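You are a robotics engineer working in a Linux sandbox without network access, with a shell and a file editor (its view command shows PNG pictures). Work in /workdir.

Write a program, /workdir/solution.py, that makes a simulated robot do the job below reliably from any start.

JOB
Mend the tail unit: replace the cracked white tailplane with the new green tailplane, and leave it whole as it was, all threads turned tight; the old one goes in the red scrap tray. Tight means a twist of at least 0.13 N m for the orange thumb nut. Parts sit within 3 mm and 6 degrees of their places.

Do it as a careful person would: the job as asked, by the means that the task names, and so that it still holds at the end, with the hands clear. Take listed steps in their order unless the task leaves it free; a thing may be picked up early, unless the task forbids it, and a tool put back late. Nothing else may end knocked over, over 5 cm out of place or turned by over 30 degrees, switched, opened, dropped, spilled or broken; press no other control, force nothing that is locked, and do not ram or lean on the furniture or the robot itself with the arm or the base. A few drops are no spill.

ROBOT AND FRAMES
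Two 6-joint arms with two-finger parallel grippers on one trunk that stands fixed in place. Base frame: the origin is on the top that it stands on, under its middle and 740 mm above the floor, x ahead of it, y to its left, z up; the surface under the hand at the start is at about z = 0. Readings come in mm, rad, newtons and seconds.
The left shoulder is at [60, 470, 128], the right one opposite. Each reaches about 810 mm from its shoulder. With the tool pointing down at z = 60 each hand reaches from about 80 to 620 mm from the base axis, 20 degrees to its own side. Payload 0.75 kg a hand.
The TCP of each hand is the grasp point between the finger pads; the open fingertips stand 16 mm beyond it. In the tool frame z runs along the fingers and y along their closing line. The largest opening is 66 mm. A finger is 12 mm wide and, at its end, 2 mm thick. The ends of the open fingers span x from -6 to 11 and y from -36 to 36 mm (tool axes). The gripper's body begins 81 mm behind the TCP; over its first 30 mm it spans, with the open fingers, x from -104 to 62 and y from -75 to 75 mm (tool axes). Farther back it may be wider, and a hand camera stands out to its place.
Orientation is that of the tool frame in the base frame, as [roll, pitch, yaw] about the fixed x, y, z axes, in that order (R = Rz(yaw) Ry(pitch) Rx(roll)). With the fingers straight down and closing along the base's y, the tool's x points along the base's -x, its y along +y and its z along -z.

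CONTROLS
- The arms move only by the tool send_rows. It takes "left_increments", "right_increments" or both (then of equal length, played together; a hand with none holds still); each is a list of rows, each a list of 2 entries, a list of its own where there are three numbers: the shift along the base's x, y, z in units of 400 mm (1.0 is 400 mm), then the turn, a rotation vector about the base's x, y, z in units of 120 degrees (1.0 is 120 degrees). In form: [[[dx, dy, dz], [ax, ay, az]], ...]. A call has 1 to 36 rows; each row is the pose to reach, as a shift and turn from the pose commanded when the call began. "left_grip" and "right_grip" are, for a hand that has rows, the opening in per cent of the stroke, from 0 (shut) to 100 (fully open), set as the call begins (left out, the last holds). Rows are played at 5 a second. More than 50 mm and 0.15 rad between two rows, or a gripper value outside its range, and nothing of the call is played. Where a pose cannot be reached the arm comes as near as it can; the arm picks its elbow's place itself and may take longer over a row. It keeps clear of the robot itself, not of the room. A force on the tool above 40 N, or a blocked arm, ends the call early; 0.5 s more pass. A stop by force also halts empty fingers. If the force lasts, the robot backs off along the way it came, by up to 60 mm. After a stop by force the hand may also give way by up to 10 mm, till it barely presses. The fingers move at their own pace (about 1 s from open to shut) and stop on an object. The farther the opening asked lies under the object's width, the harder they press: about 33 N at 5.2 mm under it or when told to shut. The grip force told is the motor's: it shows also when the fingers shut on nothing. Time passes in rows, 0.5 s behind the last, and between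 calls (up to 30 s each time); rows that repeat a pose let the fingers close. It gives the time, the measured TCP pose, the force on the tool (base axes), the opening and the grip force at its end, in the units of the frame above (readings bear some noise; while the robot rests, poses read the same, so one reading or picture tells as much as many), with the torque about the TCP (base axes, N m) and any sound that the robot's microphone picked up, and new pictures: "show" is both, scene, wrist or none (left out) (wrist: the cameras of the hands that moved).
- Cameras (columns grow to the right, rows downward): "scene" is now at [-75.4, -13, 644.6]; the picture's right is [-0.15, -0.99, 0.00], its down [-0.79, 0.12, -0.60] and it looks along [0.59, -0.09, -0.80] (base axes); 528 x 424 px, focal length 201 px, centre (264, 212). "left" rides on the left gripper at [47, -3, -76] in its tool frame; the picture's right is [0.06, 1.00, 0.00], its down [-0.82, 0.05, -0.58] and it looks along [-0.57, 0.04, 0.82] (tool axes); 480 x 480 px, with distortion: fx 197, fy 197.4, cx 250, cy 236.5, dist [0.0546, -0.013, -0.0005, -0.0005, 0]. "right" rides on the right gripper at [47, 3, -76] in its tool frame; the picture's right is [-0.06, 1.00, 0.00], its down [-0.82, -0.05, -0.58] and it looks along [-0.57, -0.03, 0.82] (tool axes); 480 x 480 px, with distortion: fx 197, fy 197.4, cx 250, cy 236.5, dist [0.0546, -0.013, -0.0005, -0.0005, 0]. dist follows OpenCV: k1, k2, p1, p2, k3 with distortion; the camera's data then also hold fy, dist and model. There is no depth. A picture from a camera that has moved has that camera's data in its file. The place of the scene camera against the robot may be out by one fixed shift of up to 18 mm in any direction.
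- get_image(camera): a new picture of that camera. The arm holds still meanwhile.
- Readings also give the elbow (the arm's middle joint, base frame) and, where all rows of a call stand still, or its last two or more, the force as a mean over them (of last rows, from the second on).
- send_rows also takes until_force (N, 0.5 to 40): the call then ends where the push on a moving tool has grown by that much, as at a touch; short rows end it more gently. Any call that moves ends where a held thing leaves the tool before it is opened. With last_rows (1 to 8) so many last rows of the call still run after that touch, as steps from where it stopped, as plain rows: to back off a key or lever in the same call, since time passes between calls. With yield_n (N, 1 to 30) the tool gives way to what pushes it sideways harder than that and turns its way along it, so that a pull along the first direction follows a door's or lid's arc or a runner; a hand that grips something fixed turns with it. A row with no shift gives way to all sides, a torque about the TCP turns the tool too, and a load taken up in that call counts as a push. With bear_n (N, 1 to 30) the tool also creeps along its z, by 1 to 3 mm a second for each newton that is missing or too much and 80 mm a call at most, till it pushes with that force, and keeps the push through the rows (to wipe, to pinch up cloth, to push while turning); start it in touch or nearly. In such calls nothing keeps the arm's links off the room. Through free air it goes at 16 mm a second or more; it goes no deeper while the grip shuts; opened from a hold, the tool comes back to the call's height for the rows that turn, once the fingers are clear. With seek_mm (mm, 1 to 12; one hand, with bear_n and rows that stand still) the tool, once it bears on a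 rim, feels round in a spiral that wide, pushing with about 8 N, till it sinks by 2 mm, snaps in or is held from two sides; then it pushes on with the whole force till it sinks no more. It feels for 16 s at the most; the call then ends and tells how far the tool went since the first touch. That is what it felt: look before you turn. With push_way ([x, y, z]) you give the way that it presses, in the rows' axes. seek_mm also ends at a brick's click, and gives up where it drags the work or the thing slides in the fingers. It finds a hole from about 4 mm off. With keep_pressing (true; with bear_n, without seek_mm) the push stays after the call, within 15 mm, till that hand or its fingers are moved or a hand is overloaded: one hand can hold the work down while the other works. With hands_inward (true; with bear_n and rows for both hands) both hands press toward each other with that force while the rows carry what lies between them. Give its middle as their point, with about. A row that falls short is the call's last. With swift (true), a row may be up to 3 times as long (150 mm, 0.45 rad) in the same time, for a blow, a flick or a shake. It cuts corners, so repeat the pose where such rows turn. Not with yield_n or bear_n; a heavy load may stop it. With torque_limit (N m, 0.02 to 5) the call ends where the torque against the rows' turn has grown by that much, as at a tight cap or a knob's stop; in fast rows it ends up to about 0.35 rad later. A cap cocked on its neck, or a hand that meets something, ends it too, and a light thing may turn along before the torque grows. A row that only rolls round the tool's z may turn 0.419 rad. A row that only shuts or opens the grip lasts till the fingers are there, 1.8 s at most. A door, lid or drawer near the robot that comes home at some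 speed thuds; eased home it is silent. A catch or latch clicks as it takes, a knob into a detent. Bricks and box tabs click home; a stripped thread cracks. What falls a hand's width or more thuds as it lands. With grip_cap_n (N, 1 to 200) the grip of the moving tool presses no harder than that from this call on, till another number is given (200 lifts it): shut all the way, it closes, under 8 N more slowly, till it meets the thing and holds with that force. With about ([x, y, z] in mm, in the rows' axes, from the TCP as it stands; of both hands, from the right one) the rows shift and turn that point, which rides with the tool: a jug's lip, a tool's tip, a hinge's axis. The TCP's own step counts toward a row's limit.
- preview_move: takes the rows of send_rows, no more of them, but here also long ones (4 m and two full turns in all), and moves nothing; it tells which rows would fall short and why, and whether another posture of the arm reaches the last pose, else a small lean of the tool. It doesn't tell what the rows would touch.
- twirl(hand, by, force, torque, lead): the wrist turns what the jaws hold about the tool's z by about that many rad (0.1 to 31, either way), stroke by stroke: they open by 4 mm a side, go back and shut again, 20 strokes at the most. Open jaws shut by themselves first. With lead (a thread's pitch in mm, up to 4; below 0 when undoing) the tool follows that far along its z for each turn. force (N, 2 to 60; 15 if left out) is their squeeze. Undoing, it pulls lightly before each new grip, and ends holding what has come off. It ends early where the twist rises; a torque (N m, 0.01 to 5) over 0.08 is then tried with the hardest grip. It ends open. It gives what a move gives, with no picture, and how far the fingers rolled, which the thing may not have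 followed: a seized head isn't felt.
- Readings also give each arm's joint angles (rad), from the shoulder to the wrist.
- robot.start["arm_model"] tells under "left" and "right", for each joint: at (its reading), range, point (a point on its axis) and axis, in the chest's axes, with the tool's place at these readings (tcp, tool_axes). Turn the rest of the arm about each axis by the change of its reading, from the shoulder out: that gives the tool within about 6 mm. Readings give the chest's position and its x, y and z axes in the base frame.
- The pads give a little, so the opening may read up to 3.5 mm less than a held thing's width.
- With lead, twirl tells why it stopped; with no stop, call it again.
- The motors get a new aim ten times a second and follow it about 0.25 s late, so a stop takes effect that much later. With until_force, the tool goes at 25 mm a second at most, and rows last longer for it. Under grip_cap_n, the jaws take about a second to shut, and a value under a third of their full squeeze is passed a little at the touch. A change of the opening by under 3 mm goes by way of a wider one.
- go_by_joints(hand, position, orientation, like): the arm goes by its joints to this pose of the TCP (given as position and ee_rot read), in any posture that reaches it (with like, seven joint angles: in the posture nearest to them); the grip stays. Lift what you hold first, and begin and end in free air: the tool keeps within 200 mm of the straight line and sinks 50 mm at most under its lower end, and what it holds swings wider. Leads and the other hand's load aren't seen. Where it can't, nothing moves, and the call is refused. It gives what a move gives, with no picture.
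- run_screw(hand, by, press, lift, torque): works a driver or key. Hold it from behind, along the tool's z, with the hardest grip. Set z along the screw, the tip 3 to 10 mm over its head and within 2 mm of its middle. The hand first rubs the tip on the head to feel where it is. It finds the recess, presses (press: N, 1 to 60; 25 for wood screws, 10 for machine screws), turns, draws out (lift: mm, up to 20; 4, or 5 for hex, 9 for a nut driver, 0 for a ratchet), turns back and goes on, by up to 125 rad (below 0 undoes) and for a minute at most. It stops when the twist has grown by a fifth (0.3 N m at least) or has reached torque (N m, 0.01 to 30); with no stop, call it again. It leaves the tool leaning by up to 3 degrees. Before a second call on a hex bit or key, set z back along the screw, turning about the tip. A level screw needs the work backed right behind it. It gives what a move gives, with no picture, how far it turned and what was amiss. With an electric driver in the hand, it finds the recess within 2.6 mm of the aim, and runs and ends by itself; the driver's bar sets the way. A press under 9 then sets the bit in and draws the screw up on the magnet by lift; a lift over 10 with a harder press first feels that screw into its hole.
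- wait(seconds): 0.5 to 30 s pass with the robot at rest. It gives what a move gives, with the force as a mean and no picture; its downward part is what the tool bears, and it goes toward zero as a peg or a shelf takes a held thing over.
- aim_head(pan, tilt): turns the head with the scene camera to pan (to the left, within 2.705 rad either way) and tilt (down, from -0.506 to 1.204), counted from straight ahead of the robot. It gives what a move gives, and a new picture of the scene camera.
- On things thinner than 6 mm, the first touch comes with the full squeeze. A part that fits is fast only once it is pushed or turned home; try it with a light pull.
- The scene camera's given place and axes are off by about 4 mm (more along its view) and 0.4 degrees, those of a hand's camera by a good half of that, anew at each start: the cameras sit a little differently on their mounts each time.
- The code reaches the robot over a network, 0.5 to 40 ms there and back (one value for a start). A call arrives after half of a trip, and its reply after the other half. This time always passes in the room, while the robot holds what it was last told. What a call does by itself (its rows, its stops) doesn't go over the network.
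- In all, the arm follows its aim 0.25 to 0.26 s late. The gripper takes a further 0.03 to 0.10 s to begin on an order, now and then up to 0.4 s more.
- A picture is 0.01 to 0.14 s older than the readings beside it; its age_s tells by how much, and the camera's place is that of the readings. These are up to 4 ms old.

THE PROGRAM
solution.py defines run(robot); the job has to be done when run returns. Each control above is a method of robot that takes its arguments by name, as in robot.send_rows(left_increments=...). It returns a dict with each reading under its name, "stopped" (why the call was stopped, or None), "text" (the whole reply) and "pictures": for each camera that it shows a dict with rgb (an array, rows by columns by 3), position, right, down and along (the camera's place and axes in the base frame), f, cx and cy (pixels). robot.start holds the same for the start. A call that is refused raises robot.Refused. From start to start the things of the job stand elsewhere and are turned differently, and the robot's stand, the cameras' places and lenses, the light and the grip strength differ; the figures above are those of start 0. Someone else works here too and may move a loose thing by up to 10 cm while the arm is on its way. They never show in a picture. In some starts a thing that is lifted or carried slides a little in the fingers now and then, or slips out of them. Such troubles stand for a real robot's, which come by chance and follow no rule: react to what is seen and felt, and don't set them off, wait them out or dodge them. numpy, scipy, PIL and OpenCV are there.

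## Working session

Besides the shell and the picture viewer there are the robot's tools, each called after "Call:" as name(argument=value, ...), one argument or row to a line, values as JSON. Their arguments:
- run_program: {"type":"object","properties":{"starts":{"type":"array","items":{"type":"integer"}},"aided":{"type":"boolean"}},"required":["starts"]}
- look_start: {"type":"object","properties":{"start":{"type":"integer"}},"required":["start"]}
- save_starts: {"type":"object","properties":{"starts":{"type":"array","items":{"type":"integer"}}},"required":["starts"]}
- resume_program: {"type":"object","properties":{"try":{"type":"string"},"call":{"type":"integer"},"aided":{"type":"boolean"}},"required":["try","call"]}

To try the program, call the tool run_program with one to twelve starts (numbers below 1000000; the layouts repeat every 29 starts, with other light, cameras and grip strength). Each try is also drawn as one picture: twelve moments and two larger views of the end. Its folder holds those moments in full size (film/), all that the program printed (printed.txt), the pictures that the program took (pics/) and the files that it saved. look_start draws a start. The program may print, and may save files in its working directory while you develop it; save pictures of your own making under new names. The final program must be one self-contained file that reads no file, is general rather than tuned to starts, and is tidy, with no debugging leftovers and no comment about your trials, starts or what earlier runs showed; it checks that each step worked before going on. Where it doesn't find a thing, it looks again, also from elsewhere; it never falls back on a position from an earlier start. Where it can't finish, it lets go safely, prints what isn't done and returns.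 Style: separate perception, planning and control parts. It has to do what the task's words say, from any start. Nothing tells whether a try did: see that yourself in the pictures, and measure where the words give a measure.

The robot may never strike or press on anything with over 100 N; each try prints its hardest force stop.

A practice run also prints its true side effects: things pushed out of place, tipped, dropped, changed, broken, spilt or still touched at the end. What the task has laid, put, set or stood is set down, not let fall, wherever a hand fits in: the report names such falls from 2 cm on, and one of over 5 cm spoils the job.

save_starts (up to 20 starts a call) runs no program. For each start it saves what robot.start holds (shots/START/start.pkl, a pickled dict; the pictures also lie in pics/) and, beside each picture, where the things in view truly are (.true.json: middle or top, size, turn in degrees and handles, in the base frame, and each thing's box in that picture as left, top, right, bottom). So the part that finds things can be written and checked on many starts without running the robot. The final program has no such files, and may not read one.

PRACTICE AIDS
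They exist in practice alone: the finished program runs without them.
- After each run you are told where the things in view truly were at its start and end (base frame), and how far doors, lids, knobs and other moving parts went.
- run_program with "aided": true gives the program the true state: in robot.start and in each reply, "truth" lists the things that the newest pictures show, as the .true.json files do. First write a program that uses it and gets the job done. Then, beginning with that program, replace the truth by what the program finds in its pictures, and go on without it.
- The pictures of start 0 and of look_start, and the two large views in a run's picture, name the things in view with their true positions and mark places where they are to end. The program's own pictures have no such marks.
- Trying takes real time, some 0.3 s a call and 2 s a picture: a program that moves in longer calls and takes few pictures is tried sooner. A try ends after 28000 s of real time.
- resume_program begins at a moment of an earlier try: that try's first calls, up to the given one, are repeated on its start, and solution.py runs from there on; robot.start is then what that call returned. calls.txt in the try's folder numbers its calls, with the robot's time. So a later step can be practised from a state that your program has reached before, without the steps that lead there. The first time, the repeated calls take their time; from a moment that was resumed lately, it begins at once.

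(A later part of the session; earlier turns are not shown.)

View /workdir/tmp/s.png

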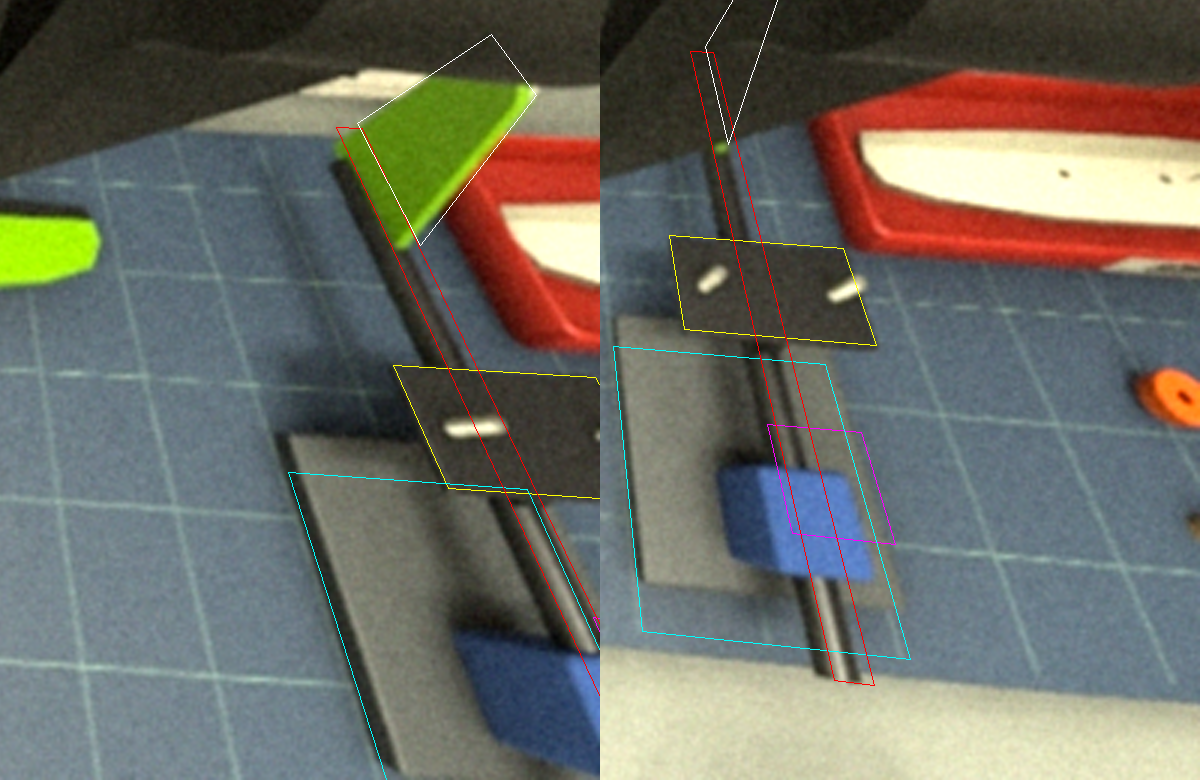

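```bash
cd /workdir; ls; wc -l src/*.py; cat mk.sh full.py; cat src/a_geom.py src/b_view.py
```

```text
__pycache__
core.py
data.py
exp0.py
exp1.py
exp10.py
exp11.py
exp2.py
exp3.py
exp4.py
exp5.py
exp6.py
exp7.py
exp8.py
exp9.py
explib.py
full.py
kin.py
last.py
lib6.py
lib8.py
mk.sh
mkstate.py
n.sh
pics
res.py
rs.py
runs
shots
solution.py
src
start0
state.py
t1.py
t10.py
t11.py
t12.py
t13.py
t14.py
t15.py
t16.py
t17.py
t18.py
t19.py
t2.py
t20.py
t21.py
t22.py
t23.py
t24.py
t25.py
t26.py
t27.py
t28.py
t29.py
t3.py
t30.py
t31.py
t32.py
t33.py
t34.py
t35.py
t4.py
t5.py
t6.py
t7.py
t8.py
t9.py
tl.sh
tmp
tools.py
vis.py
   85 src/a_geom.py
  255 src/b_view.py
  216 src/c_things.py
   72 src/d_plan.py
   50 src/dbg.py
  220 src/e_arm.py
  294 src/f_job.py
 1192 total
#!/bin/bash
cd /workdir; cat src/[a-z]_*.py src/dbg.py "$@" > solution.py; python3 -m py_compile solution.py; cat src/[a-z]_*.py > core.py
def experiment(robot):
    Job(robot).run()
import itertools
import math

import cv2
import numpy as np
from scipy import ndimage as ndi
from scipy.optimize import least_squares
from scipy.spatial import cKDTree
from scipy.spatial.transform import Rotation

# ----------------------------------------------------------------------------
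# Geometry helpers (millimetres and radians; poses are 4 x 4 matrices)
# ----------------------------------------------------------------------------


def turn(vector):
    return Rotation.from_rotvec(vector).as_matrix()


def turn_of(matrix):
    return Rotation.from_matrix(matrix).as_rotvec()


def pose(rotation=None, position=(0, 0, 0)):
    result = np.eye(4)
    if rotation is not None:
        result[:3, :3] = rotation
    result[:3, 3] = position
    return result


def flat(position, yaw=0.0):
    return pose(turn([0, 0, yaw]), position)


def downward(position, yaw=0.0, pitch=0.0):
    """A tool pose with the fingers down; at yaw 0 they close along y."""
    return pose(turn([0, 0, yaw]) @ turn([0, pitch, 0]) @ np.diag([-1.0, 1.0, -1.0]), position)


def inverse(frame):
    return pose(frame[:3, :3].T, -frame[:3, :3].T @ frame[:3, 3])


def carry(frame, points):
    return np.asarray(points, float) @ frame[:3, :3].T + frame[:3, 3]


def offset(goal, start):
    """The shift and the turn vector that lead from start to goal."""
    return np.r_[goal[:3, 3] - start[:3, 3], turn_of(goal[:3, :3] @ start[:3, :3].T)]


def displaced(frame, step):
    return pose(turn(step[3:]) @ frame[:3, :3], frame[:3, 3] + step[:3])


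def shifted(frame, shift):
    return pose(frame[:3, :3], frame[:3, 3] + shift)


def raised(frame, height):
    return shifted(frame, [0, 0, height])


def yaw_of(frame):
    return math.atan2(-frame[0, 1], frame[1, 1])


def wrapped(angle):
    return (angle + math.pi) % (2 * math.pi) - math.pi


def length(vector):
    return float(np.linalg.norm(vector))


def unit(vectors):
    return vectors / np.maximum(np.linalg.norm(vectors, axis=-1, keepdims=True), 1e-9)


def orthonormal(matrix):
    left, _, right = np.linalg.svd(matrix)
    return left @ right


# ----------------------------------------------------------------------------
# Perception: cameras
# ----------------------------------------------------------------------------

BOARD_TOP = 9.0
BOARD_HALF = np.array([140.0, 400.0])
GRID = 50.0
CAMERA_MOUNT = {
    "right": pose(turn(np.radians([-26.90, -28.55, 90.21])), [47.0, 2.6, -76.3]),
    "left": pose(turn(np.radians([-28.10, -26.45, 83.63])), [47.0, -2.6, -76.3]),
}
# Straight edges of a finger in the tool frame; y counts from the pad's face.
FINGER_EDGES = np.array([[[-1.6, 0.14, 16.0], [-23.4, 6.2, -45.0]],
                         [[9.0, 0.35, 15.8], [-1.0, 0.21, 15.5]],
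                         [[17.52, 20.74, -30.0], [8.01, 2.36, 15.5]]])


def sample(image, points):
    """Bilinear look-up at pixel positions of any leading shape."""
    points = np.asarray(points, float)
    where = [points[..., 1].ravel(), points[..., 0].ravel()]
    layers = [image] if image.ndim == 2 else np.moveaxis(image, 2, 0)
    values = np.stack([ndi.map_coordinates(layer, where, order=1, mode="nearest") for layer in layers], -1)
    return values.reshape(points.shape[:-1] + image.shape[2:])


class View:
    """One picture with its lens, and the camera's pose in the frame in use."""

    def __init__(self, picture):
        self.image = np.asarray(picture["rgb"], np.float32)
        self.focal = np.array([picture["f"], picture.get("fy", picture["f"])], float)
        self.centre = np.array([picture["cx"], picture["cy"]], float) - 0.5
        self.dist = np.array(picture.get("dist", np.zeros(5)), float)
        axes = np.column_stack([picture["right"], picture["down"], picture["along"]])
        self.pose = pose(orthonormal(axes), picture["position"])

    def rays(self, pixels):
        """Directions in the camera's own axes."""
        lens = np.array([[self.focal[0], 0, self.centre[0]], [0, self.focal[1], self.centre[1]], [0, 0, 1]])
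        pixels = np.asarray(pixels, float).reshape(-1, 1, 2)
        plain = cv2.undistortPointsIter(pixels, lens, self.dist, None, None, (3, 20, 1e-6)).reshape(-1, 2)
        return np.column_stack([plain, np.ones(len(plain))])

    def project(self, points, camera=None):
        local = carry(inverse(self.pose if camera is None else camera), points)
        depth = np.maximum(local[..., 2], 1e-3)
        x, y = local[..., 0] / depth, local[..., 1] / depth
        k1, k2, p1, p2, k3 = self.dist
        r2 = np.minimum(x * x + y * y, 4.0)
        gain = 1 + r2 * (k1 + r2 * (k2 + r2 * k3))
        bent = np.stack([x * gain + 2 * p1 * x * y + p2 * (r2 + 2 * x * x),
                         y * gain + p1 * (r2 + 2 * y * y) + 2 * p2 * x * y], -1)
        return bent * self.focal + self.centre

    def on_plane(self, pixels, height):
        """Where the pixels' rays meet the level plane at this height."""
        ways = self.rays(pixels) @ self.pose[:3, :3].T
        eye = self.pose[:3, 3]
        return eye + ways * ((height - eye[2]) / np.minimum(ways[:, 2], -1e-3))[:, None]

    def shows(self, pixels, margin=3):
        size = np.array(self.image.shape[1::-1])
        return ((pixels >= margin) & (pixels < size - margin)).all(-1)

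    def outline(self, points, ways, camera=None):
        """Pixels of edge points, and the picture's normals to their directions."""
        pixels = self.project(points, camera)
        along = unit(self.project(points + 0.1 * ways, camera) - pixels)
        return pixels, np.stack([-along[..., 1], along[..., 0]], -1)


def find_steps(layer, pixels, normals, reach):
    """Along each normal: the place where the layer rises most steeply, and that slope."""
    steps = np.arange(-reach, reach + 0.01, 0.5)
    line = pixels[:, None] + steps[None, :, None] * normals[:, None]
    beside = (normals[:, ::-1] * [-1, 1])[:, None]
    profile = sum(sample(layer, line + k * beside) for k in (-0.7, 0, 0.7)) / 3
    slope = 2 * ndi.gaussian_filter1d(profile, 1.5, axis=1, order=1, mode="nearest")
    peak = np.clip(slope.argmax(1), 1, len(steps) - 2)
    before, top, after = (slope[np.arange(len(pixels)), peak + k] for k in (-1, 0, 1))
    fraction = np.clip(0.5 * (before - after) / np.minimum(before - 2 * top + after, -1e-6), -1, 1)
    inside = (peak > 1) & (peak < len(steps) - 2)
    return pixels + (steps[peak] + 0.5 * fraction)[:, None] * normals, top * inside


def finger_outline(opening):
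    points, ways = [], []
    for side in (-1, 1):
        for edge, shares in zip(FINGER_EDGES, (np.linspace(0.05, 0.8, 20), np.linspace(0.2, 0.8, 6),
                                               np.linspace(0.2, 0.95, 16))):
            first, last = (edge + [0, opening / 2, 0]) * [1, side, 1]
            points += [first + share * (last - first) for share in shares]
            ways += [side * unit(last - first)] * len(shares)
    return np.array(points), np.array(ways)


def finger_mask(view, mount, opening):
    """The two wedges of the picture in which the fingers stand."""
    mask = np.zeros(view.image.shape[:2], np.uint8)
    for side in (-1, 1):
        (inner, up), _, (out, outer) = view.project((FINGER_EDGES + [0, opening / 2, 0]) * [1, side, 1], mount)
        wedge = [inner, inner + 900 * unit(up - inner), outer + 900 * unit(out - outer), outer]
        cv2.fillPoly(mask, [np.int32(wedge)], 1)
    return cv2.dilate(mask, np.ones((9, 9))) > 0


def measure_mount(view, side, opening):
    """The hand camera's pose in the tool frame, from the open fingers' outline; None if unclear."""
    nominal = CAMERA_MOUNT[side]
    light = 16 * np.sqrt(view.image.max(2) + 1)
    soft = ndi.gaussian_filter(light, 1.5)
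    points, ways = finger_outline(opening)
    across, deep = np.arange(-7.5, 7.6, 1.5), np.arange(-12, 12.1, 1.5)
    trials = np.stack(np.meshgrid(across, across, deep), -1).reshape(-1, 3) @ nominal[:3, :3].T
    pixels, normals = view.outline(points - trials[:, None], ways, nominal)
    inner = sample(soft, pixels - 3 * normals)
    score = np.clip(sample(soft, pixels + 3 * normals) - inner, -10, 40) - np.maximum(inner - 140, 0)
    step = np.r_[trials[score.sum(1).argmax()], 0, 0, 0]
    for reach in (7, 4, 3):
        pixels, normals = view.outline(points, ways, displaced(nominal, step))
        found, slope = find_steps(light, pixels, normals, reach)
        clear = (slope > 5) & view.shows(pixels, 8)

        def misfit(trial):
            pixels, normals = view.outline(points, ways, displaced(nominal, trial))
            return np.r_[((found - pixels) * normals).sum(1) * clear, 200 * trial[3:]]

        fit = least_squares(misfit, step, loss="cauchy", f_scale=reach / 8, x_scale="jac", max_nfev=15)
        step = fit.x
    agreeing = clear & (np.abs(fit.fun[:len(points)]) < 0.6)
    return displaced(nominal, step) if agreeing.mean() > 0.65 else None


def grid_ridges(view):
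    """Points on the thin light lines of the board, with their normals in the picture."""
    grey = view.image @ np.float32([0.3, 0.6, 0.1])
    gx, gy, xx, xy, yy = (ndi.gaussian_filter(grey, 1.1, order=order)
                          for order in ((0, 1), (1, 0), (0, 2), (1, 1), (2, 0)))
    spread = np.hypot(xx - yy, 2 * xy)
    sharp, blunt = (spread - xx - yy) / 2, (spread + xx + yy) / 2
    weight = np.maximum(sharp, 0)
    angle = 0.5 * np.arctan2(ndi.gaussian_filter(-2 * xy * weight, 1.5),
                             ndi.gaussian_filter((yy - xx) * weight, 1.5))
    nx, ny = np.cos(angle), np.sin(angle)
    bend = -(xx * nx * nx + 2 * xy * nx * ny + yy * ny * ny)
    crest = (gx * nx + gy * ny) / np.maximum(bend, 1e-6)
    ridge = ((bend > np.maximum(0.8, 0.016 * ndi.gaussian_filter(grey, 3))) & (np.abs(blunt) < 0.5 * sharp)
             & (np.abs(crest) * np.maximum(np.abs(nx), np.abs(ny)) <= 0.55))
    rows, columns = np.nonzero(ridge)
    normals = np.column_stack([nx[ridge], ny[ridge]])
    points = np.column_stack([columns, rows]) + crest[ridge][:, None] * normals
    soft = cv2.GaussianBlur(view.image, (0, 0), 1.0)
    one, middle, other = (sample(soft, points + k * normals) for k in (-3.5, 0, 3.5))
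    ground = (one + other) / 2
    keep = (view.shows(points, 4) & (np.abs(one - other).max(1) < 0.12 * ground.mean(1) + 3)
            & (ground[:, 2] > 0.8 * ground[:, 0]) & (ground[:, 2] > 0.7 * ground[:, 1])
            & (ground.mean(1) > 18) & ((middle - np.maximum(one, other))[:, 1] > 1.5))
    points, normals = points[keep], normals[keep]
    if len(points) < 20:
        return points[:0], normals[:0]
    pairs = cKDTree(points).query_pairs(14.0, output_type="ndarray")
    own, mate = np.r_[pairs[:, 0], pairs[:, 1]], np.r_[pairs[:, 1], pairs[:, 0]]
    dx, dy = (points[mate] - points[own]).T
    for width in (1.6, 0.9):
        in_line = ((np.abs(dx * normals[own, 0] + dy * normals[own, 1]) < width)
                   & (np.abs((normals[own] * normals[mate]).sum(1)) > 0.9))
        count = np.bincount(own[in_line], minlength=len(points)) + 1
        mx, my, sxx, sxy, syy = (np.bincount(own[in_line], values[in_line], len(points)) / count
                                 for values in (dx, dy, dx * dx, dx * dy, dy * dy))
        sxx, sxy, syy = sxx - mx * mx, sxy - mx * my, syy - my * my
        angle = 0.5 * np.arctan2(2 * sxy, sxx - syy)
        normals = np.column_stack([-np.sin(angle), np.cos(angle)])
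    keep = (count >= 7) & (sxx + syy > 8)
    return points[keep], normals[keep]


class GridFit:
    """Finds the camera's pose over the board from its grid; the expected pose settles the cell."""

    def __init__(self, view):
        self.expected = view.pose
        self.focal = view.focal.mean()
        points, normals = grid_ridges(view)
        if len(points):
            near = (np.abs(view.on_plane(points, BOARD_TOP)[:, :2]) < BOARD_HALF + 90).all(1)
            points, normals = points[near], normals[near]
        self.count = len(points)
        if self.count:
            self.rays = view.rays(points)
            self.ahead = view.rays(points + normals[:, ::-1] * [-1, 1])

    def families(self, rotation):
        """For each point the board axis (0 or 1) along which its line runs."""
        here, ahead = self.rays @ rotation.T, self.ahead @ rotation.T
        way = np.abs(ahead[:, :2] / ahead[:, 2:] - here[:, :2] / here[:, 2:])
        return (way[:, 1] > way[:, 0]).astype(int)

    def rotation_from_directions(self):
        rotation = self.expected[:3, :3]
        planes = unit(np.cross(self.rays, self.ahead))
        for scale in (0.15, 0.1, 0.06, 0.04, 0.03, 0.02, 0.02):
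            ways, normals = np.eye(3)[self.families(rotation)], planes @ rotation.T
            error, slope = (normals * ways).sum(1), np.cross(normals, ways)
            weighted = slope.T / (1 + (error / scale) ** 2) ** 2
            rotation = turn(-np.linalg.solve(weighted @ slope + 0.01 * np.eye(3), weighted @ error)) @ rotation
        return rotation

    def position_from_spacing(self, rotation):
        across = 1 - self.families(rotation)
        ways = self.rays @ rotation.T
        slopes = ways[:, :2] / -ways[:, 2:]
        heights = self.expected[2, 3] - BOARD_TOP + np.arange(-24, 24.1)
        waves = np.exp(2j * np.pi * np.outer(heights, slopes[np.arange(self.count), across]) / GRID)
        waves /= 1 + (slopes ** 2).sum(1)
        sums = np.stack([waves[:, across == axis].sum(1) for axis in (0, 1)], 1)
        best = np.abs(sums).sum(1).argmax()
        return np.r_[-np.angle(sums[best]) * GRID / (2 * np.pi), heights[best] + BOARD_TOP]

    def refine(self, rotation, eye):
        """Returns the pose, the share of the points that agree, and the position's spread."""
        family = self.families(rotation)
        ways, index = np.eye(3)[family], (np.arange(self.count), 1 - family)
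        for scale in (4, 3, 2, 1.2, 0.8, 0.5, 0.5, 0.5):
            eye[:2] -= GRID * np.round((eye[:2] - self.expected[:2, 3]) / GRID)
            rays = self.rays @ rotation.T
            line = eye + rays * ((BOARD_TOP - eye[2]) / np.minimum(rays[:, 2], -1e-3))[:, None]
            line[index] = GRID * np.round(line[index] / GRID)
            planes = np.cross(line - eye, ways)
            gain = self.focal / np.linalg.norm((planes @ rotation)[:, :2], axis=1)
            error = (planes * rays).sum(1) * gain
            slope = np.column_stack([np.cross(rays, ways), np.cross(rays, planes)]) * gain[:, None]
            usable = (np.abs(line[:, :2]) < BOARD_HALF).all(1) & (np.abs(line[index]) < BOARD_HALF[1] - 1.5 * GRID)
            weighted = slope.T * usable / (1 + (error / scale) ** 2) ** 2
            normal = weighted @ slope + np.diag([1e-4] * 3 + [1.0] * 3)
            step = -np.linalg.solve(normal, weighted @ error)
            eye, rotation = eye + step[:3], turn(step[3:]) @ rotation
        share = (usable & (np.abs(error) < 0.7)).sum() / max(usable.sum(), 0.5 * self.count)
        return pose(rotation, eye), share, 0.5 * math.sqrt(np.trace(np.linalg.inv(normal)[:3, :3]))

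    def solve(self):
        """The camera's pose, or None where the grid is not seen well enough."""
        if self.count < 120:
            return None
        aimed = self.rotation_from_directions()
        nudges = [np.zeros(3)] + [sign * 0.05 * axis for axis in np.eye(3)[:2] for sign in (1, -1)]
        for rotation in [self.expected[:3, :3]] + [turn(nudge) @ aimed for nudge in nudges]:
            found, share, spread = self.refine(rotation, self.position_from_spacing(rotation))
            step = offset(found, self.expected)
            if share > 0.85 and spread < 1.5 and abs(step[2]) < 25 and length(step[3:]) < 0.25:
                self.share, self.spread = share, spread
                return found
        return None
```

```bash
cd /workdir; cat src/c_things.py src/d_plan.py
```

```text
# ----------------------------------------------------------------------------
# Perception: the things of the job (a thing's frame lies in the middle of its top)
# ----------------------------------------------------------------------------

NUT_HEIGHT = 14.0
PLANE_THICKNESS = 7.0
HOLES = np.array([[0.0, -26.0, 0.0], [0.0, 26.0, 0.0]])
STUD_RADIUS = 2.5
STUD_HEIGHT = 19.0
TRAY_HEIGHT = 30.0
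TRAY_FLOOR = 4.0
WORK_AREA = np.array([[-260.0, -540.0], [220.0, 540.0]])
CELL = 2.5


def ring(radius, count=48):
    angles = np.linspace(0, 2 * math.pi, count, endpoint=False)
    return radius * np.column_stack([np.cos(angles), np.sin(angles)])


def mirrored(half):
    """A counter-clockwise outline from its half on the side of positive y."""
    half = np.array(half, float)
    return np.vstack([half, half[::-1] * [1, -1]])


def hue_mask(image, hues, saturation, brightness):
    hue, strength, value = np.moveaxis(cv2.cvtColor(cv2.GaussianBlur(image, (0, 0), 0.8), cv2.COLOR_RGB2HSV), 2, 0)
    return ((hue - hues[0]) % 360 < hues[1] - hues[0]) & (strength > saturation) & (value > brightness)


def orange(image):
    return hue_mask(image, (11, 30), 0.55, 45)


def red(image):
    return hue_mask(image, (-10, 11), 0.55, 40)


def green(image):
    return hue_mask(image, (62, 100), 0.55, 35)


def white(image):
    return ~hue_mask(image, (0, 360), 0.42, 0) & (image[..., 0] > np.maximum(image[..., 2], 105))


def dark(image):
    return cv2.GaussianBlur(image, (0, 0), 0.8).max(2) < 62


class Shape:
    """An upright prism of one colour. `contrast` weighs red, green and blue so that it stands out."""

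    def __init__(self, corners, sides, colour, contrast, holes=(), painted=None, quorum=0.6):
        self.corners, self.colour, self.contrast, self.quorum = corners, colour, np.float32(contrast), quorum
        points, outward, lows = [], [], []
        for number, (first, last) in enumerate(zip(corners, np.roll(corners, -1, 0))):
            count = math.ceil(length(last - first) / 4)
            points += [first + (last - first) * (k + 0.5) / count for k in range(count)]
            outward += [unit(last - first)[::-1] * [1, -1]] * count
            lows += [sides[number != painted]] * count
        for centre, radius in holes:
            points += list(centre + ring(radius, 20))
            outward += list(-ring(1.0, 20))
            lows += [sides[0]] * 20
        self.points = np.column_stack([points, np.full(len(points), sides[0])])
        self.outward = np.column_stack([outward, np.zeros(len(points))])
        self.lows = np.array(lows)

    def edges(self, frame, eye):
        """Points of the outline as seen from the eye, and their directions."""
        facing = ((carry(inverse(frame), eye) - self.points) * self.outward).sum(1) > 0
        points = np.column_stack([self.points[:, :2], np.where(facing, self.lows, self.points[:, 2])])
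        return carry(frame, points), np.cross(self.outward, [0, 0, 1]) @ frame[:3, :3].T

    def layers(self, image):
        """A layer in which the shape is bright, and the places where fingers may hide it."""
        return image @ self.contrast, dark(image)

    def fit(self, view, guess, play, reach=8.0):
        """The frame that lays the outline on the picture's edges, or None.

        `play` tells how far each shift and turn (in the guess's axes) may differ from the guess.
        """
        layer, hidden = self.layers(view.image)
        play = np.maximum(play, [0.01] * 3 + [1e-4] * 3)
        step = np.zeros(6)

        def placed(trial):
            return guess @ pose(turn(trial[3:]), trial[:3])

        for reach in (reach, (reach + 3) / 2, 3.0, 2.5):
            frame = placed(step)
            points, ways = self.edges(frame, view.pose[:3, 3])
            pixels, normals = view.outline(points, ways)
            found, slope = find_steps(layer, pixels, normals, reach)
            visible = view.shows(pixels) & (sample(np.float32(hidden), pixels + 2 * normals) < 0.5)
            clear = visible & (slope > 6)
            if clear.sum() < 20:
                return None
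            local = carry(inverse(frame), points)

            def misfit(trial):
                gaps = ((found - view.project(carry(placed(trial), local))) * normals).sum(1)
                return np.r_[gaps * clear, 0.3 * trial / play]

            result = least_squares(misfit, step, loss="soft_l1" if reach > 3 else "cauchy", f_scale=reach / 6,
                                   x_scale=np.minimum(play, [1, 1, 1, 0.02, 0.02, 0.02]), max_nfev=12)
            step = result.x
        agreeing = (clear & (np.abs(result.fun[:-6]) < 0.9)).sum()
        self.share = agreeing / visible.sum()
        return placed(step) if agreeing >= max(20, self.quorum * visible.sum()) else None

    def stencils(self, yaw):
        """The shape from above, and a band around it, as weights."""
        corners = carry(flat([0, 0, 0], yaw), np.column_stack([self.corners, 0 * self.corners[:, 0]]))[:, :2] / CELL
        half = np.ceil(np.abs(corners).max(0)).astype(int) + 6
        inside = np.zeros(2 * half + 1, np.uint8)
        cv2.fillPoly(inside, [np.int32(16 * (corners + half)[:, ::-1])], 1, shift=4)
        distance = ndi.distance_transform_edt(1 - inside)
        band = (distance > 1.5) & (distance < 4.5)
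        return np.float32(inside / inside.sum()), np.float32(band / band.sum())

    def search(self, view, heights):
        """The rough frame at which the shape lies level anywhere in the picture, or None."""
        colour = self.colour(view.image)
        evidence = np.float32(colour) - (~colour & ~view.hidden)
        xs, ys = (np.arange(low, high, CELL) for low, high in WORK_AREA.T)
        best, found = 0.75, None
        for height in heights:
            pixels = view.project(np.stack(np.meshgrid(xs, ys, [height], indexing="ij"), -1)[:, :, 0])
            above = np.float32(sample(evidence, pixels) * view.shows(pixels))
            for yaw in np.radians(np.arange(-180, 180, 5)):
                inside, band = (cv2.filter2D(above, -1, weights, borderType=cv2.BORDER_CONSTANT)
                                for weights in self.stencils(yaw))
                scores = np.minimum(inside, -band) + 0.2 * (inside - band)
                row, column = np.unravel_index(scores.argmax(), scores.shape)
                if scores[row, column] > best:
                    best, found = scores[row, column], flat([xs[row], ys[column], height], yaw)
        self.score = best  #D
        return found


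class Studs(Shape):
    """Bright upright studs; the frame lies in the face that they rise from."""

    def __init__(self, feet, height, contrast):
        super().__init__(ring(STUD_RADIUS, 20), (height - 0.5, 0.0), None, contrast)
        self.feet, self.height = feet, height

    def edges(self, frame, eye):
        points, ways = [], []
        for foot in (frame @ flat(foot) for foot in self.feet):
            ends, turns = super().edges(foot, eye)
            across = unit(np.cross(eye - foot[:3, 3], foot[:3, 2]))
            rises = np.outer(np.arange(1.0, self.height - 1), foot[:3, 2])
            points += [ends] + [foot[:3, 3] + side * STUD_RADIUS * across + rises for side in (-1, 1)]
            ways += [turns] + [np.tile(side * foot[:3, 2], (len(rises), 1)) for side in (-1, 1)]
        return np.vstack(points), np.vstack(ways)

    def layers(self, image):
        return 16 * np.sqrt(np.minimum(image @ self.contrast, 150)), np.zeros(image.shape[:2])


PLANE_OUTLINE = [(26, 40), (20, 127.5), (2, 130), (-11, 124), (-19, 100), (-26, 40)]
PLANE_HOLES = [(hole[:2], 2.8) for hole in HOLES]
NUT = Shape(ring(10.5), (0, -10), orange, (1, -1, 0))
OLD_PLANE = Shape(mirrored(PLANE_OUTLINE), (0, -PLANE_THICKNESS), white, (0.7, 0.3, 0), holes=PLANE_HOLES,
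                  quorum=0.35)
NEW_PLANE = Shape(mirrored([(12, 128.5)] + PLANE_OUTLINE[2:]), (0, -PLANE_THICKNESS), green, (-0.5, 1, -0.5),
                  holes=PLANE_HOLES, painted=9)
BARE_STUDS = Studs(HOLES, STUD_HEIGHT, (1, 0, 0))
STUD_END = Studs(np.zeros((1, 3)), STUD_HEIGHT - PLANE_THICKNESS, (0, 0, 1))
TRAY = Shape(mirrored([(52.5, 150), (47.5, 155), (-47.5, 155), (-52.5, 150)]), (0, -TRAY_HEIGHT), red, (1, -1, 0))


def find_nuts(view, heights):
    """The frames of all upright nuts whose tops lie at one of these heights."""
    labels, count = ndi.label(orange(view.image))
    nuts = []
    for number in range(1, count + 1):
        rows, columns = np.nonzero(labels == number)
        if len(rows) < 25:
            continue
        fits = []
        for height in heights:
            guess = flat(view.on_plane([columns.mean(), rows.mean()], height - 5)[0] + [0, 0, 5])
            pixels = view.project(NUT.edges(guess, view.pose[:3, 3])[0])
            size = len(rows) / max(cv2.contourArea(np.float32(pixels)), 1)
            inside = ((guess[:2, 3] > WORK_AREA[0]) & (guess[:2, 3] < WORK_AREA[1])).all()
            frame = NUT.fit(view, guess, [20, 20, 0, 0, 0, 0], 5) if inside and 0.55 < size < 1.3 else None
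            if frame is not None:
                fits.append((NUT.share, frame))
        if fits:
            nuts.append(max(fits, key=lambda fit: fit[0])[1])
    return nuts


def nut_pair(view, height):
    """The frame between two nuts that stand as far apart as the studs, or None."""
    for one, other in itertools.combinations(find_nuts(view, [height]), 2):
        apart = (one - other)[:3, 3] * np.sign((one - other)[1, 3])
        if abs(length(apart) - length(HOLES[1] - HOLES[0])) < 3:
            return flat((one + other)[:3, 3] / 2, math.atan2(-apart[0], apart[1]))
    return None


def is_bare(view, spot, radius):
    """Whether the picture shows nothing but board around this spot."""
    disc = np.vstack([ring(share * radius, 24) for share in (0.2, 0.4, 0.6, 0.8, 1.0)]) + spot[:2, 3]
    pixels = view.project(np.column_stack([disc, np.full(len(disc), BOARD_TOP)]))
    colours = sample(ndi.median_filter(view.image, (5, 5, 1)), pixels)
    return (view.shows(pixels) & (colours[:, 2] > colours[:, 0]) & (colours[:, 2] > 0.8 * colours[:, 1])).mean() > 0.97


# ----------------------------------------------------------------------------
# Planning: grasps, places and the choice of the arm (in the board's frame)
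# ----------------------------------------------------------------------------

STUDS_ON_BOARD = np.array([-20.0, 0.0])
SADDLE_TOP = 79.0
PLANE_TOP = SADDLE_TOP + PLANE_THICKNESS
NUT_TOP = PLANE_TOP + NUT_HEIGHT
PITCH = 0.8
THREAD = 6 * 2 * math.pi
CLEAR_HEIGHT = 175.0
NUT_OPENING = 34.0


def over(thing, height, yaw=0.0):
    """The tool pose with the fingers straight down, this far above a thing's top."""
    return downward(thing[:3, 3] + [0, 0, height], yaw)


def above_floor(goal, floor):
    """The tool pose, raised as far as is needed to keep the fingertips off a floor."""
    lowest = carry(goal, [[x, y, 16] for x in (-2, 9) for y in (-26, 26)])[:, 2].min()
    return raised(goal, max(0.0, floor + 1 - lowest))


def home(arm):
    return downward([20, 280 * arm.sign, 230])


def lookouts(arm):
    """Poses from which the hand's camera sees its half of the board and the table around it."""
    return [downward([x, y * arm.sign, 260]) for x, y in ((0, 250), (-70, 230), (-50, 130), (-130, 130), (-130, 330))]


def nearest_arm(arms, *places):
    return min(arms, key=lambda arm: max(arm.distance_to(place) for place in places))


def parking_spots(arm):
    """Places for a nut on the arm's side of the board, the best first."""
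    return [flat([x, y * arm.sign, BOARD_TOP + NUT_HEIGHT]) for x in (-35, -100, 30) for y in (200, 260, 320)]


def strain(arm, *poses):
    """How near the arm comes to its limits at these poses and when lifted clear above them."""
    worst = 0.0
    for goal in poses + tuple(raised(goal, CLEAR_HEIGHT - goal[2, 3]) for goal in poses):
        angles = arm.angles_at(goal)
        short = length(offset(arm.board @ goal, arm.chain.forward(angles)[0])[:3]) / 30 - 1
        worst = max(worst, short, 1.1 - angles[ELBOW], abs(angles[BEND] - 1.1) - 0.9, abs(wrapped(angles[WRIST])) - 2.5)
    return worst


def plane_grasp(arms, plane, target):
    """The arm, and its tool pose in the plane's frame, that can take a plane to the target.

    The fingers span the chord beside the boom. The hand leans outward, which lengthens its reach.
    """
    options = []
    for arm, end, lean in itertools.product(arms, (1, -1), (0.25, 0.4, 0.55)):
        grasp = pose(turn([-end * lean, 0, 0]), [0, 16 * end, 5.5]) @ downward([0, 0, 0], -end * math.pi / 2)
        cost = 10 * strain(arm, plane @ grasp, target @ grasp) + lean + (end * arm.sign * target[1, 1] < 0)
        options.append((cost, arm, grasp))
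    return min(options, key=lambda option: option[0])[1:]


def tray_place(tray, plane):
    """Where a plane lies in the middle of the tray, turned as little as possible."""
    yaw = yaw_of(plane) + wrapped(2 * (yaw_of(tray) - yaw_of(plane))) / 2
    return flat(tray[:3, 3] + [0, 0, TRAY_FLOOR + PLANE_THICKNESS - TRAY_HEIGHT], yaw)
```

```bash
cd /workdir; cat src/e_arm.py src/dbg.py
```

```text
# ----------------------------------------------------------------------------
# Control: one arm
# ----------------------------------------------------------------------------

MOVING_JOINTS = [0, 1, 3, 4, 5, 6]
SHOULDER, ELBOW, BEND, WRIST = 1, 2, 4, 5
WRIST_RANGE = 2.9
STROKE = 66.0


class Trouble(Exception):
    """A step did not go as planned."""


class Chain:
    """The arm's kinematics in the base frame. The wrist's angle counts clockwise from above."""

    def __init__(self, start, side):
        model = start["arm_model"][side]
        chest = pose(orthonormal(np.array(start["chest axes"]).T), start["chest position"])
        axes = unit(np.array(model["axis"])[MOVING_JOINTS]) @ chest[:3, :3].T
        self.points = carry(chest, np.array(model["point"])[MOVING_JOINTS])
        self.tool = chest @ pose(orthonormal(np.array(model["tool_axes"]).T), model["tcp"])
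        self.signs = np.r_[np.ones(WRIST), np.sign(axes[WRIST] @ self.tool[:3, 2])]
        self.axes = axes * self.signs[:, None]
        self.home = self.angles_of(model["at"])

    def angles_of(self, readings):
        return np.array(readings)[MOVING_JOINTS] * self.signs

    def forward(self, angles):
        """The tool's pose and its Jacobian."""
        frame, axes, points = np.eye(4), [], []
        for axis, point, rotation in zip(self.axes, self.points, turn(self.axes * (angles - self.home)[:, None])):
            axes.append(frame[:3, :3] @ axis)
            points.append(carry(frame, point))
            frame = frame @ pose(rotation, point - rotation @ point)
        frame, axes = frame @ self.tool, np.array(axes)
        return frame, np.vstack([np.cross(axes, frame[:3, 3] - np.array(points)).T, axes.T])

    def solve(self, goal, angles, still_shoulder=False):
        """Joint angles for a pose. With the shoulder kept still, the tool leans a little instead."""
        angles = np.array(angles, float)
        weights = np.array([1, 1, 0.15, 25, 25, 25]) if still_shoulder else np.ones(6)
        for _ in range(25):
            frame, jacobian = self.forward(angles)
            if still_shoulder:
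                jacobian[:, SHOULDER] = 0
            step = np.linalg.lstsq(jacobian * weights[:, None], offset(goal, frame) * weights, rcond=None)[0]
            angles += step / max(1.0, np.abs(step).max() / 0.4)
            angles[ELBOW] = max(angles[ELBOW], 0.3)
            if np.abs(step).max() < 1e-4:
                break
        return angles

    def command_for(self, angles, ways=0.0):
        """What the soft joints must be told in order to end at these angles, moving these ways."""
        wrist = carry(self.forward(angles)[0], [0, 0, -150])
        reach = (length((wrist - self.points[SHOULDER])[:2]) - 400) / 100
        sag = np.array([0, -19 - 5.4 * reach, -6.9 - 1.35 * reach, 0, 0.4 + 1.1 * reach, 0])
        play = np.array([2.1, 16.5 + 4.1 * reach, 7.5, 1.0, 3.5, 2.5])
        return angles + (sag + play * ways) / 1000


class Arm:
    """Moves one hand in the board's frame.

    `error` is what the hand's camera last showed to lie between the true pose and the one
    that is read. `command` holds the joint angles of the pose that the robot aims at.
    """

    def __init__(self, robot, side):
        self.robot, self.side = robot, side
        self.sign = 1 if side == "left" else -1
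        self.chain = Chain(robot.start, side)
        self.mount = CAMERA_MOUNT[side]
        self.board = np.eye(4)
        self.error = np.zeros(6)
        self.take(robot.start)
        self.command = self.angles

    def take(self, reply):
        """Notes the readings of a reply."""
        self.reply = reply
        self.reading = pose(Rotation.from_euler("xyz", reply[self.side + "_ee_rot"]).as_matrix(),
                            reply[self.side + "_position"])
        self.angles = self.chain.solve(self.reading, self.chain.angles_of(reply[self.side + "_joint angles"]))
        self.opening = reply[self.side + "_grip_width"]
        self.twist = reply[self.side + "_wrist_torque"][2]
        self.stopped = reply["stopped"]
        self.seen = None

    @property
    def pose(self):
        return displaced(inverse(self.board) @ self.reading, self.error)

    def miss(self, goal):
        return offset(goal, self.pose)

    def shift_board(self, cell):
        """Moves the board's frame by whole grid cells, and takes the hand's misplacement into it."""
        self.board = shifted(self.board, cell - self.error[:3])
        self.error[:3] = 0
        self.seen = None

    def distance_to(self, frame):
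        """How far a place lies from the shoulder, seen from above."""
        return length((carry(self.board, frame[:3, 3]) - self.chain.points[SHOULDER])[:2])

    def angles_at(self, goal, near=None, still_shoulder=False):
        return self.chain.solve(self.board @ displaced(goal, -self.error), self.angles if near is None else near,
                                still_shoulder)

    def aim_anew(self):
        """In free air: aims at the present pose outright, so that the command is known exactly."""
        command = self.chain.command_for(self.angles)
        goal = self.chain.forward(command)[0]
        self.take(self.robot.go_by_joints(
            hand=self.side, position=goal[:3, 3].tolist(), like=list(self.reply[self.side + "_joint angles"]),
            orientation=Rotation.from_matrix(goal[:3, :3]).as_euler("xyz").tolist()))
        self.command = command

    def play(self, commands, opening=None, look=False, **options):
        """Sends joint commands as rows."""
        origin = self.chain.forward(self.command)[0]
        gap = offset(self.chain.forward(commands[0])[0], origin)
        lead_in = np.linspace(self.command, commands[0], 2 + int(max(length(gap[:3]) / 40, length(gap[3:]) / 0.13)))
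        steps = [offset(self.chain.forward(command)[0], origin) for command in list(lead_in[1:-1]) + commands]
        options[self.side + "_increments"] = [[(step[:3] / 400).tolist(), (step[3:] / math.radians(120)).tolist()]
                                              for step in steps]
        if opening is not None:
            options[self.side + "_grip"] = float(np.clip(100 * opening / STROKE, 0, 100))
        if look:
            options["show"] = "wrist"
        self.take(self.robot.send_rows(**options))
        self.command = self.angles if self.stopped else commands[-1]
        if self.stopped:
            raise Trouble(self.stopped)

    def path(self, goal, stride, still_shoulder):
        """Joint commands that take the tool along the straight line to the goal."""
        start = self.pose
        whole = offset(goal, start)
        count = max(1, math.ceil(max(length(whole[:3]) / stride, length(whole[3:]) / 0.09)))
        angles, commands = self.angles, []
        for number in range(1, count + 1):
            following = self.angles_at(displaced(start, whole * number / count), angles, still_shoulder)
            ways = np.clip((following - angles) * count / 0.001, -1, 1)
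            if number == 1 and count > 1:
                commands.append(self.chain.command_for(angles, ways))
            commands.append(self.chain.command_for(following, ways))
            angles = following
        return commands

    def move(self, goal, stride=22.0, still_shoulder=False, **options):
        """Goes straight to the goal; the wrist first turns the long way round where it must."""
        wrist = self.angles_at(goal)[WRIST]
        if abs(wrist) > WRIST_RANGE + 0.1:
            self.roll_to(wrapped(wrist))
        commands = self.path(goal, stride, still_shoulder)
        while len(commands) > 30:
            self.play(commands[:30])
            commands = self.path(goal, stride, still_shoulder)
        self.play(commands + commands[-1:], **options)

    def settle(self, goal, within=0.6, height=1.5, tries=6):
        """Repeats small moves until the tool stands at the goal; tells whether it does."""
        for _ in range(tries):
            miss = self.miss(goal)
            if length(miss[:2]) < within and abs(miss[2]) < height and abs(miss[5]) < 0.012:
                return True
            self.move(goal, stride=5, still_shoulder=length(miss[:3]) < 8 and length(miss[3:5]) < 0.025)
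        return False

    def grip(self, opening, force=200, **options):
        self.play([self.command] * 2, opening=opening, grip_cap_n=force, **options)

    def hold_for(self, goal, sink=0.0):
        """The command that keeps the hand at the goal, leaning down by `sink`, with the wrist as it is."""
        angles, lower = self.angles_at(goal), self.angles_at(raised(goal, -sink))
        command = self.chain.command_for(lower, np.clip((lower - angles) / 0.0005, -1, 1))
        return np.r_[command[:WRIST], self.command[WRIST]]

    def roll(self, angle, pace=0.4, hold=None, **options):
        """Turns the wrist alone, clockwise from above, while the other joints keep their command."""
        hold = self.command if hold is None else hold
        shares = np.linspace(0, 1, max(1, math.ceil(abs(angle) / pace)) + 1)
        commands = [hold + angle * share * np.eye(6)[WRIST] for share in shares]
        waiting = [self.command] * 2 if "opening" in options else []
        self.play(waiting + commands + commands[-1:], **options)

    def roll_to(self, angle, **options):
        self.roll(angle - self.command[WRIST], **options)

    def travel(self, goal, **options):
        """Up, across above everything on the board, and down to the goal."""
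        height = max(CLEAR_HEIGHT, goal[2, 3])
        if self.pose[2, 3] < CLEAR_HEIGHT - 10:
            self.move(raised(self.pose, CLEAR_HEIGHT - self.pose[2, 3]))
        if goal[2, 3] < height - 1:
            self.move(raised(goal, height - goal[2, 3]))
        self.move(goal, **options)

    def look(self):
        """A picture from where the hand rests. The grid in it renews the hand's true pose."""
        if self.seen is None:
            if self.side not in (self.reply.get("pictures") or {}):
                self.play([self.command], look=True)
            view = View(self.reply["pictures"][self.side])
            view.pose = self.pose @ self.mount
            view.hidden = finger_mask(view, self.mount, self.opening)
            found = GridFit(view).solve()
            view.located = found is not None
            if view.located:
                view.pose = found
                self.error = offset(found @ inverse(self.mount), inverse(self.board) @ self.reading)
            self.seen = view
        return self.seen

import pickle, traceback, time
np.set_printoptions(precision=2, suppress=True, linewidth=200)
LOG = []; NOTES = []
def note(*a):
    NOTES.append('[%d] ' % len(LOG) + ' '.join(str(x) for x in a))
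class Spy:
    def __init__(self, robot):
        self._r = robot; self.start = robot.start; self.Refused = robot.Refused
        LOG.append(('start', {}, robot.start))
    def __getattr__(self, name):
        f = getattr(self._r, name)
        def g(**kw):
            r = f(**kw)
            if name != 'preview_move': LOG.append((name, kw, r))
            return r
        return g
def dump():
    pickle.dump(LOG, open('log.pkl', 'wb')); open('notes.txt', 'w').write('\n'.join(NOTES) + '\n')
def truth(r, name):
    return [t for t in (r.get('truth') or []) if name in t['name']]
def show(arm, tag, goal=None):
    p = arm.pose
    m = arm.miss(goal) if goal is not None else np.zeros(6)
    note(tag, arm.side[0], 'at', p[:3, 3], 'tilt', np.degrees(p[:2, 2]), 'yaw %.1f' % math.degrees(yaw_of(p)), 'miss', m[:3], np.degrees(m[3:]), 'F', arm.reply[arm.side + '_force'], 'Mz', arm.reply[arm.side + '_wrist_torque'][2], 'w', arm.opening, arm.reply['stopped'], 't', arm.reply['clock'])
def extra(r):
    return ' | '.join(l for l in r['text'].split('\n') if not any(l.startswith(k) for k in ('left_', 'right_', 'chest', 'head', 'clock', 'truth')))
def run(robot):
    try:
        experiment(Spy(robot))
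    except Exception:
        note(traceback.format_exc()); print("EXC", traceback.format_exc().splitlines()[-1])
    finally:
        dump()
def dq(A): return np.round(1000 * (A.command - A.angles)).astype(int)
def tru(A, *names):
    b = [t for t in LOG[0][2].get('truth') or [] if 'board' in t['name']]
    b = np.r_[b[0]['centre'][:2], 0] if b else np.zeros(3)
    return [(t['name'].split()[-1][:4], (np.array(t['centre']) - b).tolist(), t['yaw'], t['tilt']) for n in names for t in truth(A.reply, n) if 'centre' in t]
def fr(F):
    return None if F is None else '%s %s' % (F[:3, 3], np.degrees(turn_of(F[:3, :3])))
NAMES = {NUT: 'nut', OLD_PLANE: 'white', NEW_PLANE: 'green', TRAY: 'tray', BARE_STUDS: 'boom', STUD_END: 'boom '}
def near_truth(A, shape, guess):
    t = tru(A, NAMES[shape].strip())
    return min(t, key=lambda x: length(np.array(x[1]) - guess[:3, 3]))[1:] if t else None
def snapshot(job):
    d = {k: v for k, v in job.__dict__.items() if k not in ('robot', 'arms')}
    d['arms'] = [{k: getattr(a, k) for k in ('board', 'mount', 'error')} for a in job.arms]
    SNAPS.append((len(LOG) - 1, pickle.loads(pickle.dumps(d)))); pickle.dump(SNAPS, open('snaps.pkl', 'wb'))
SNAPS = []
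```

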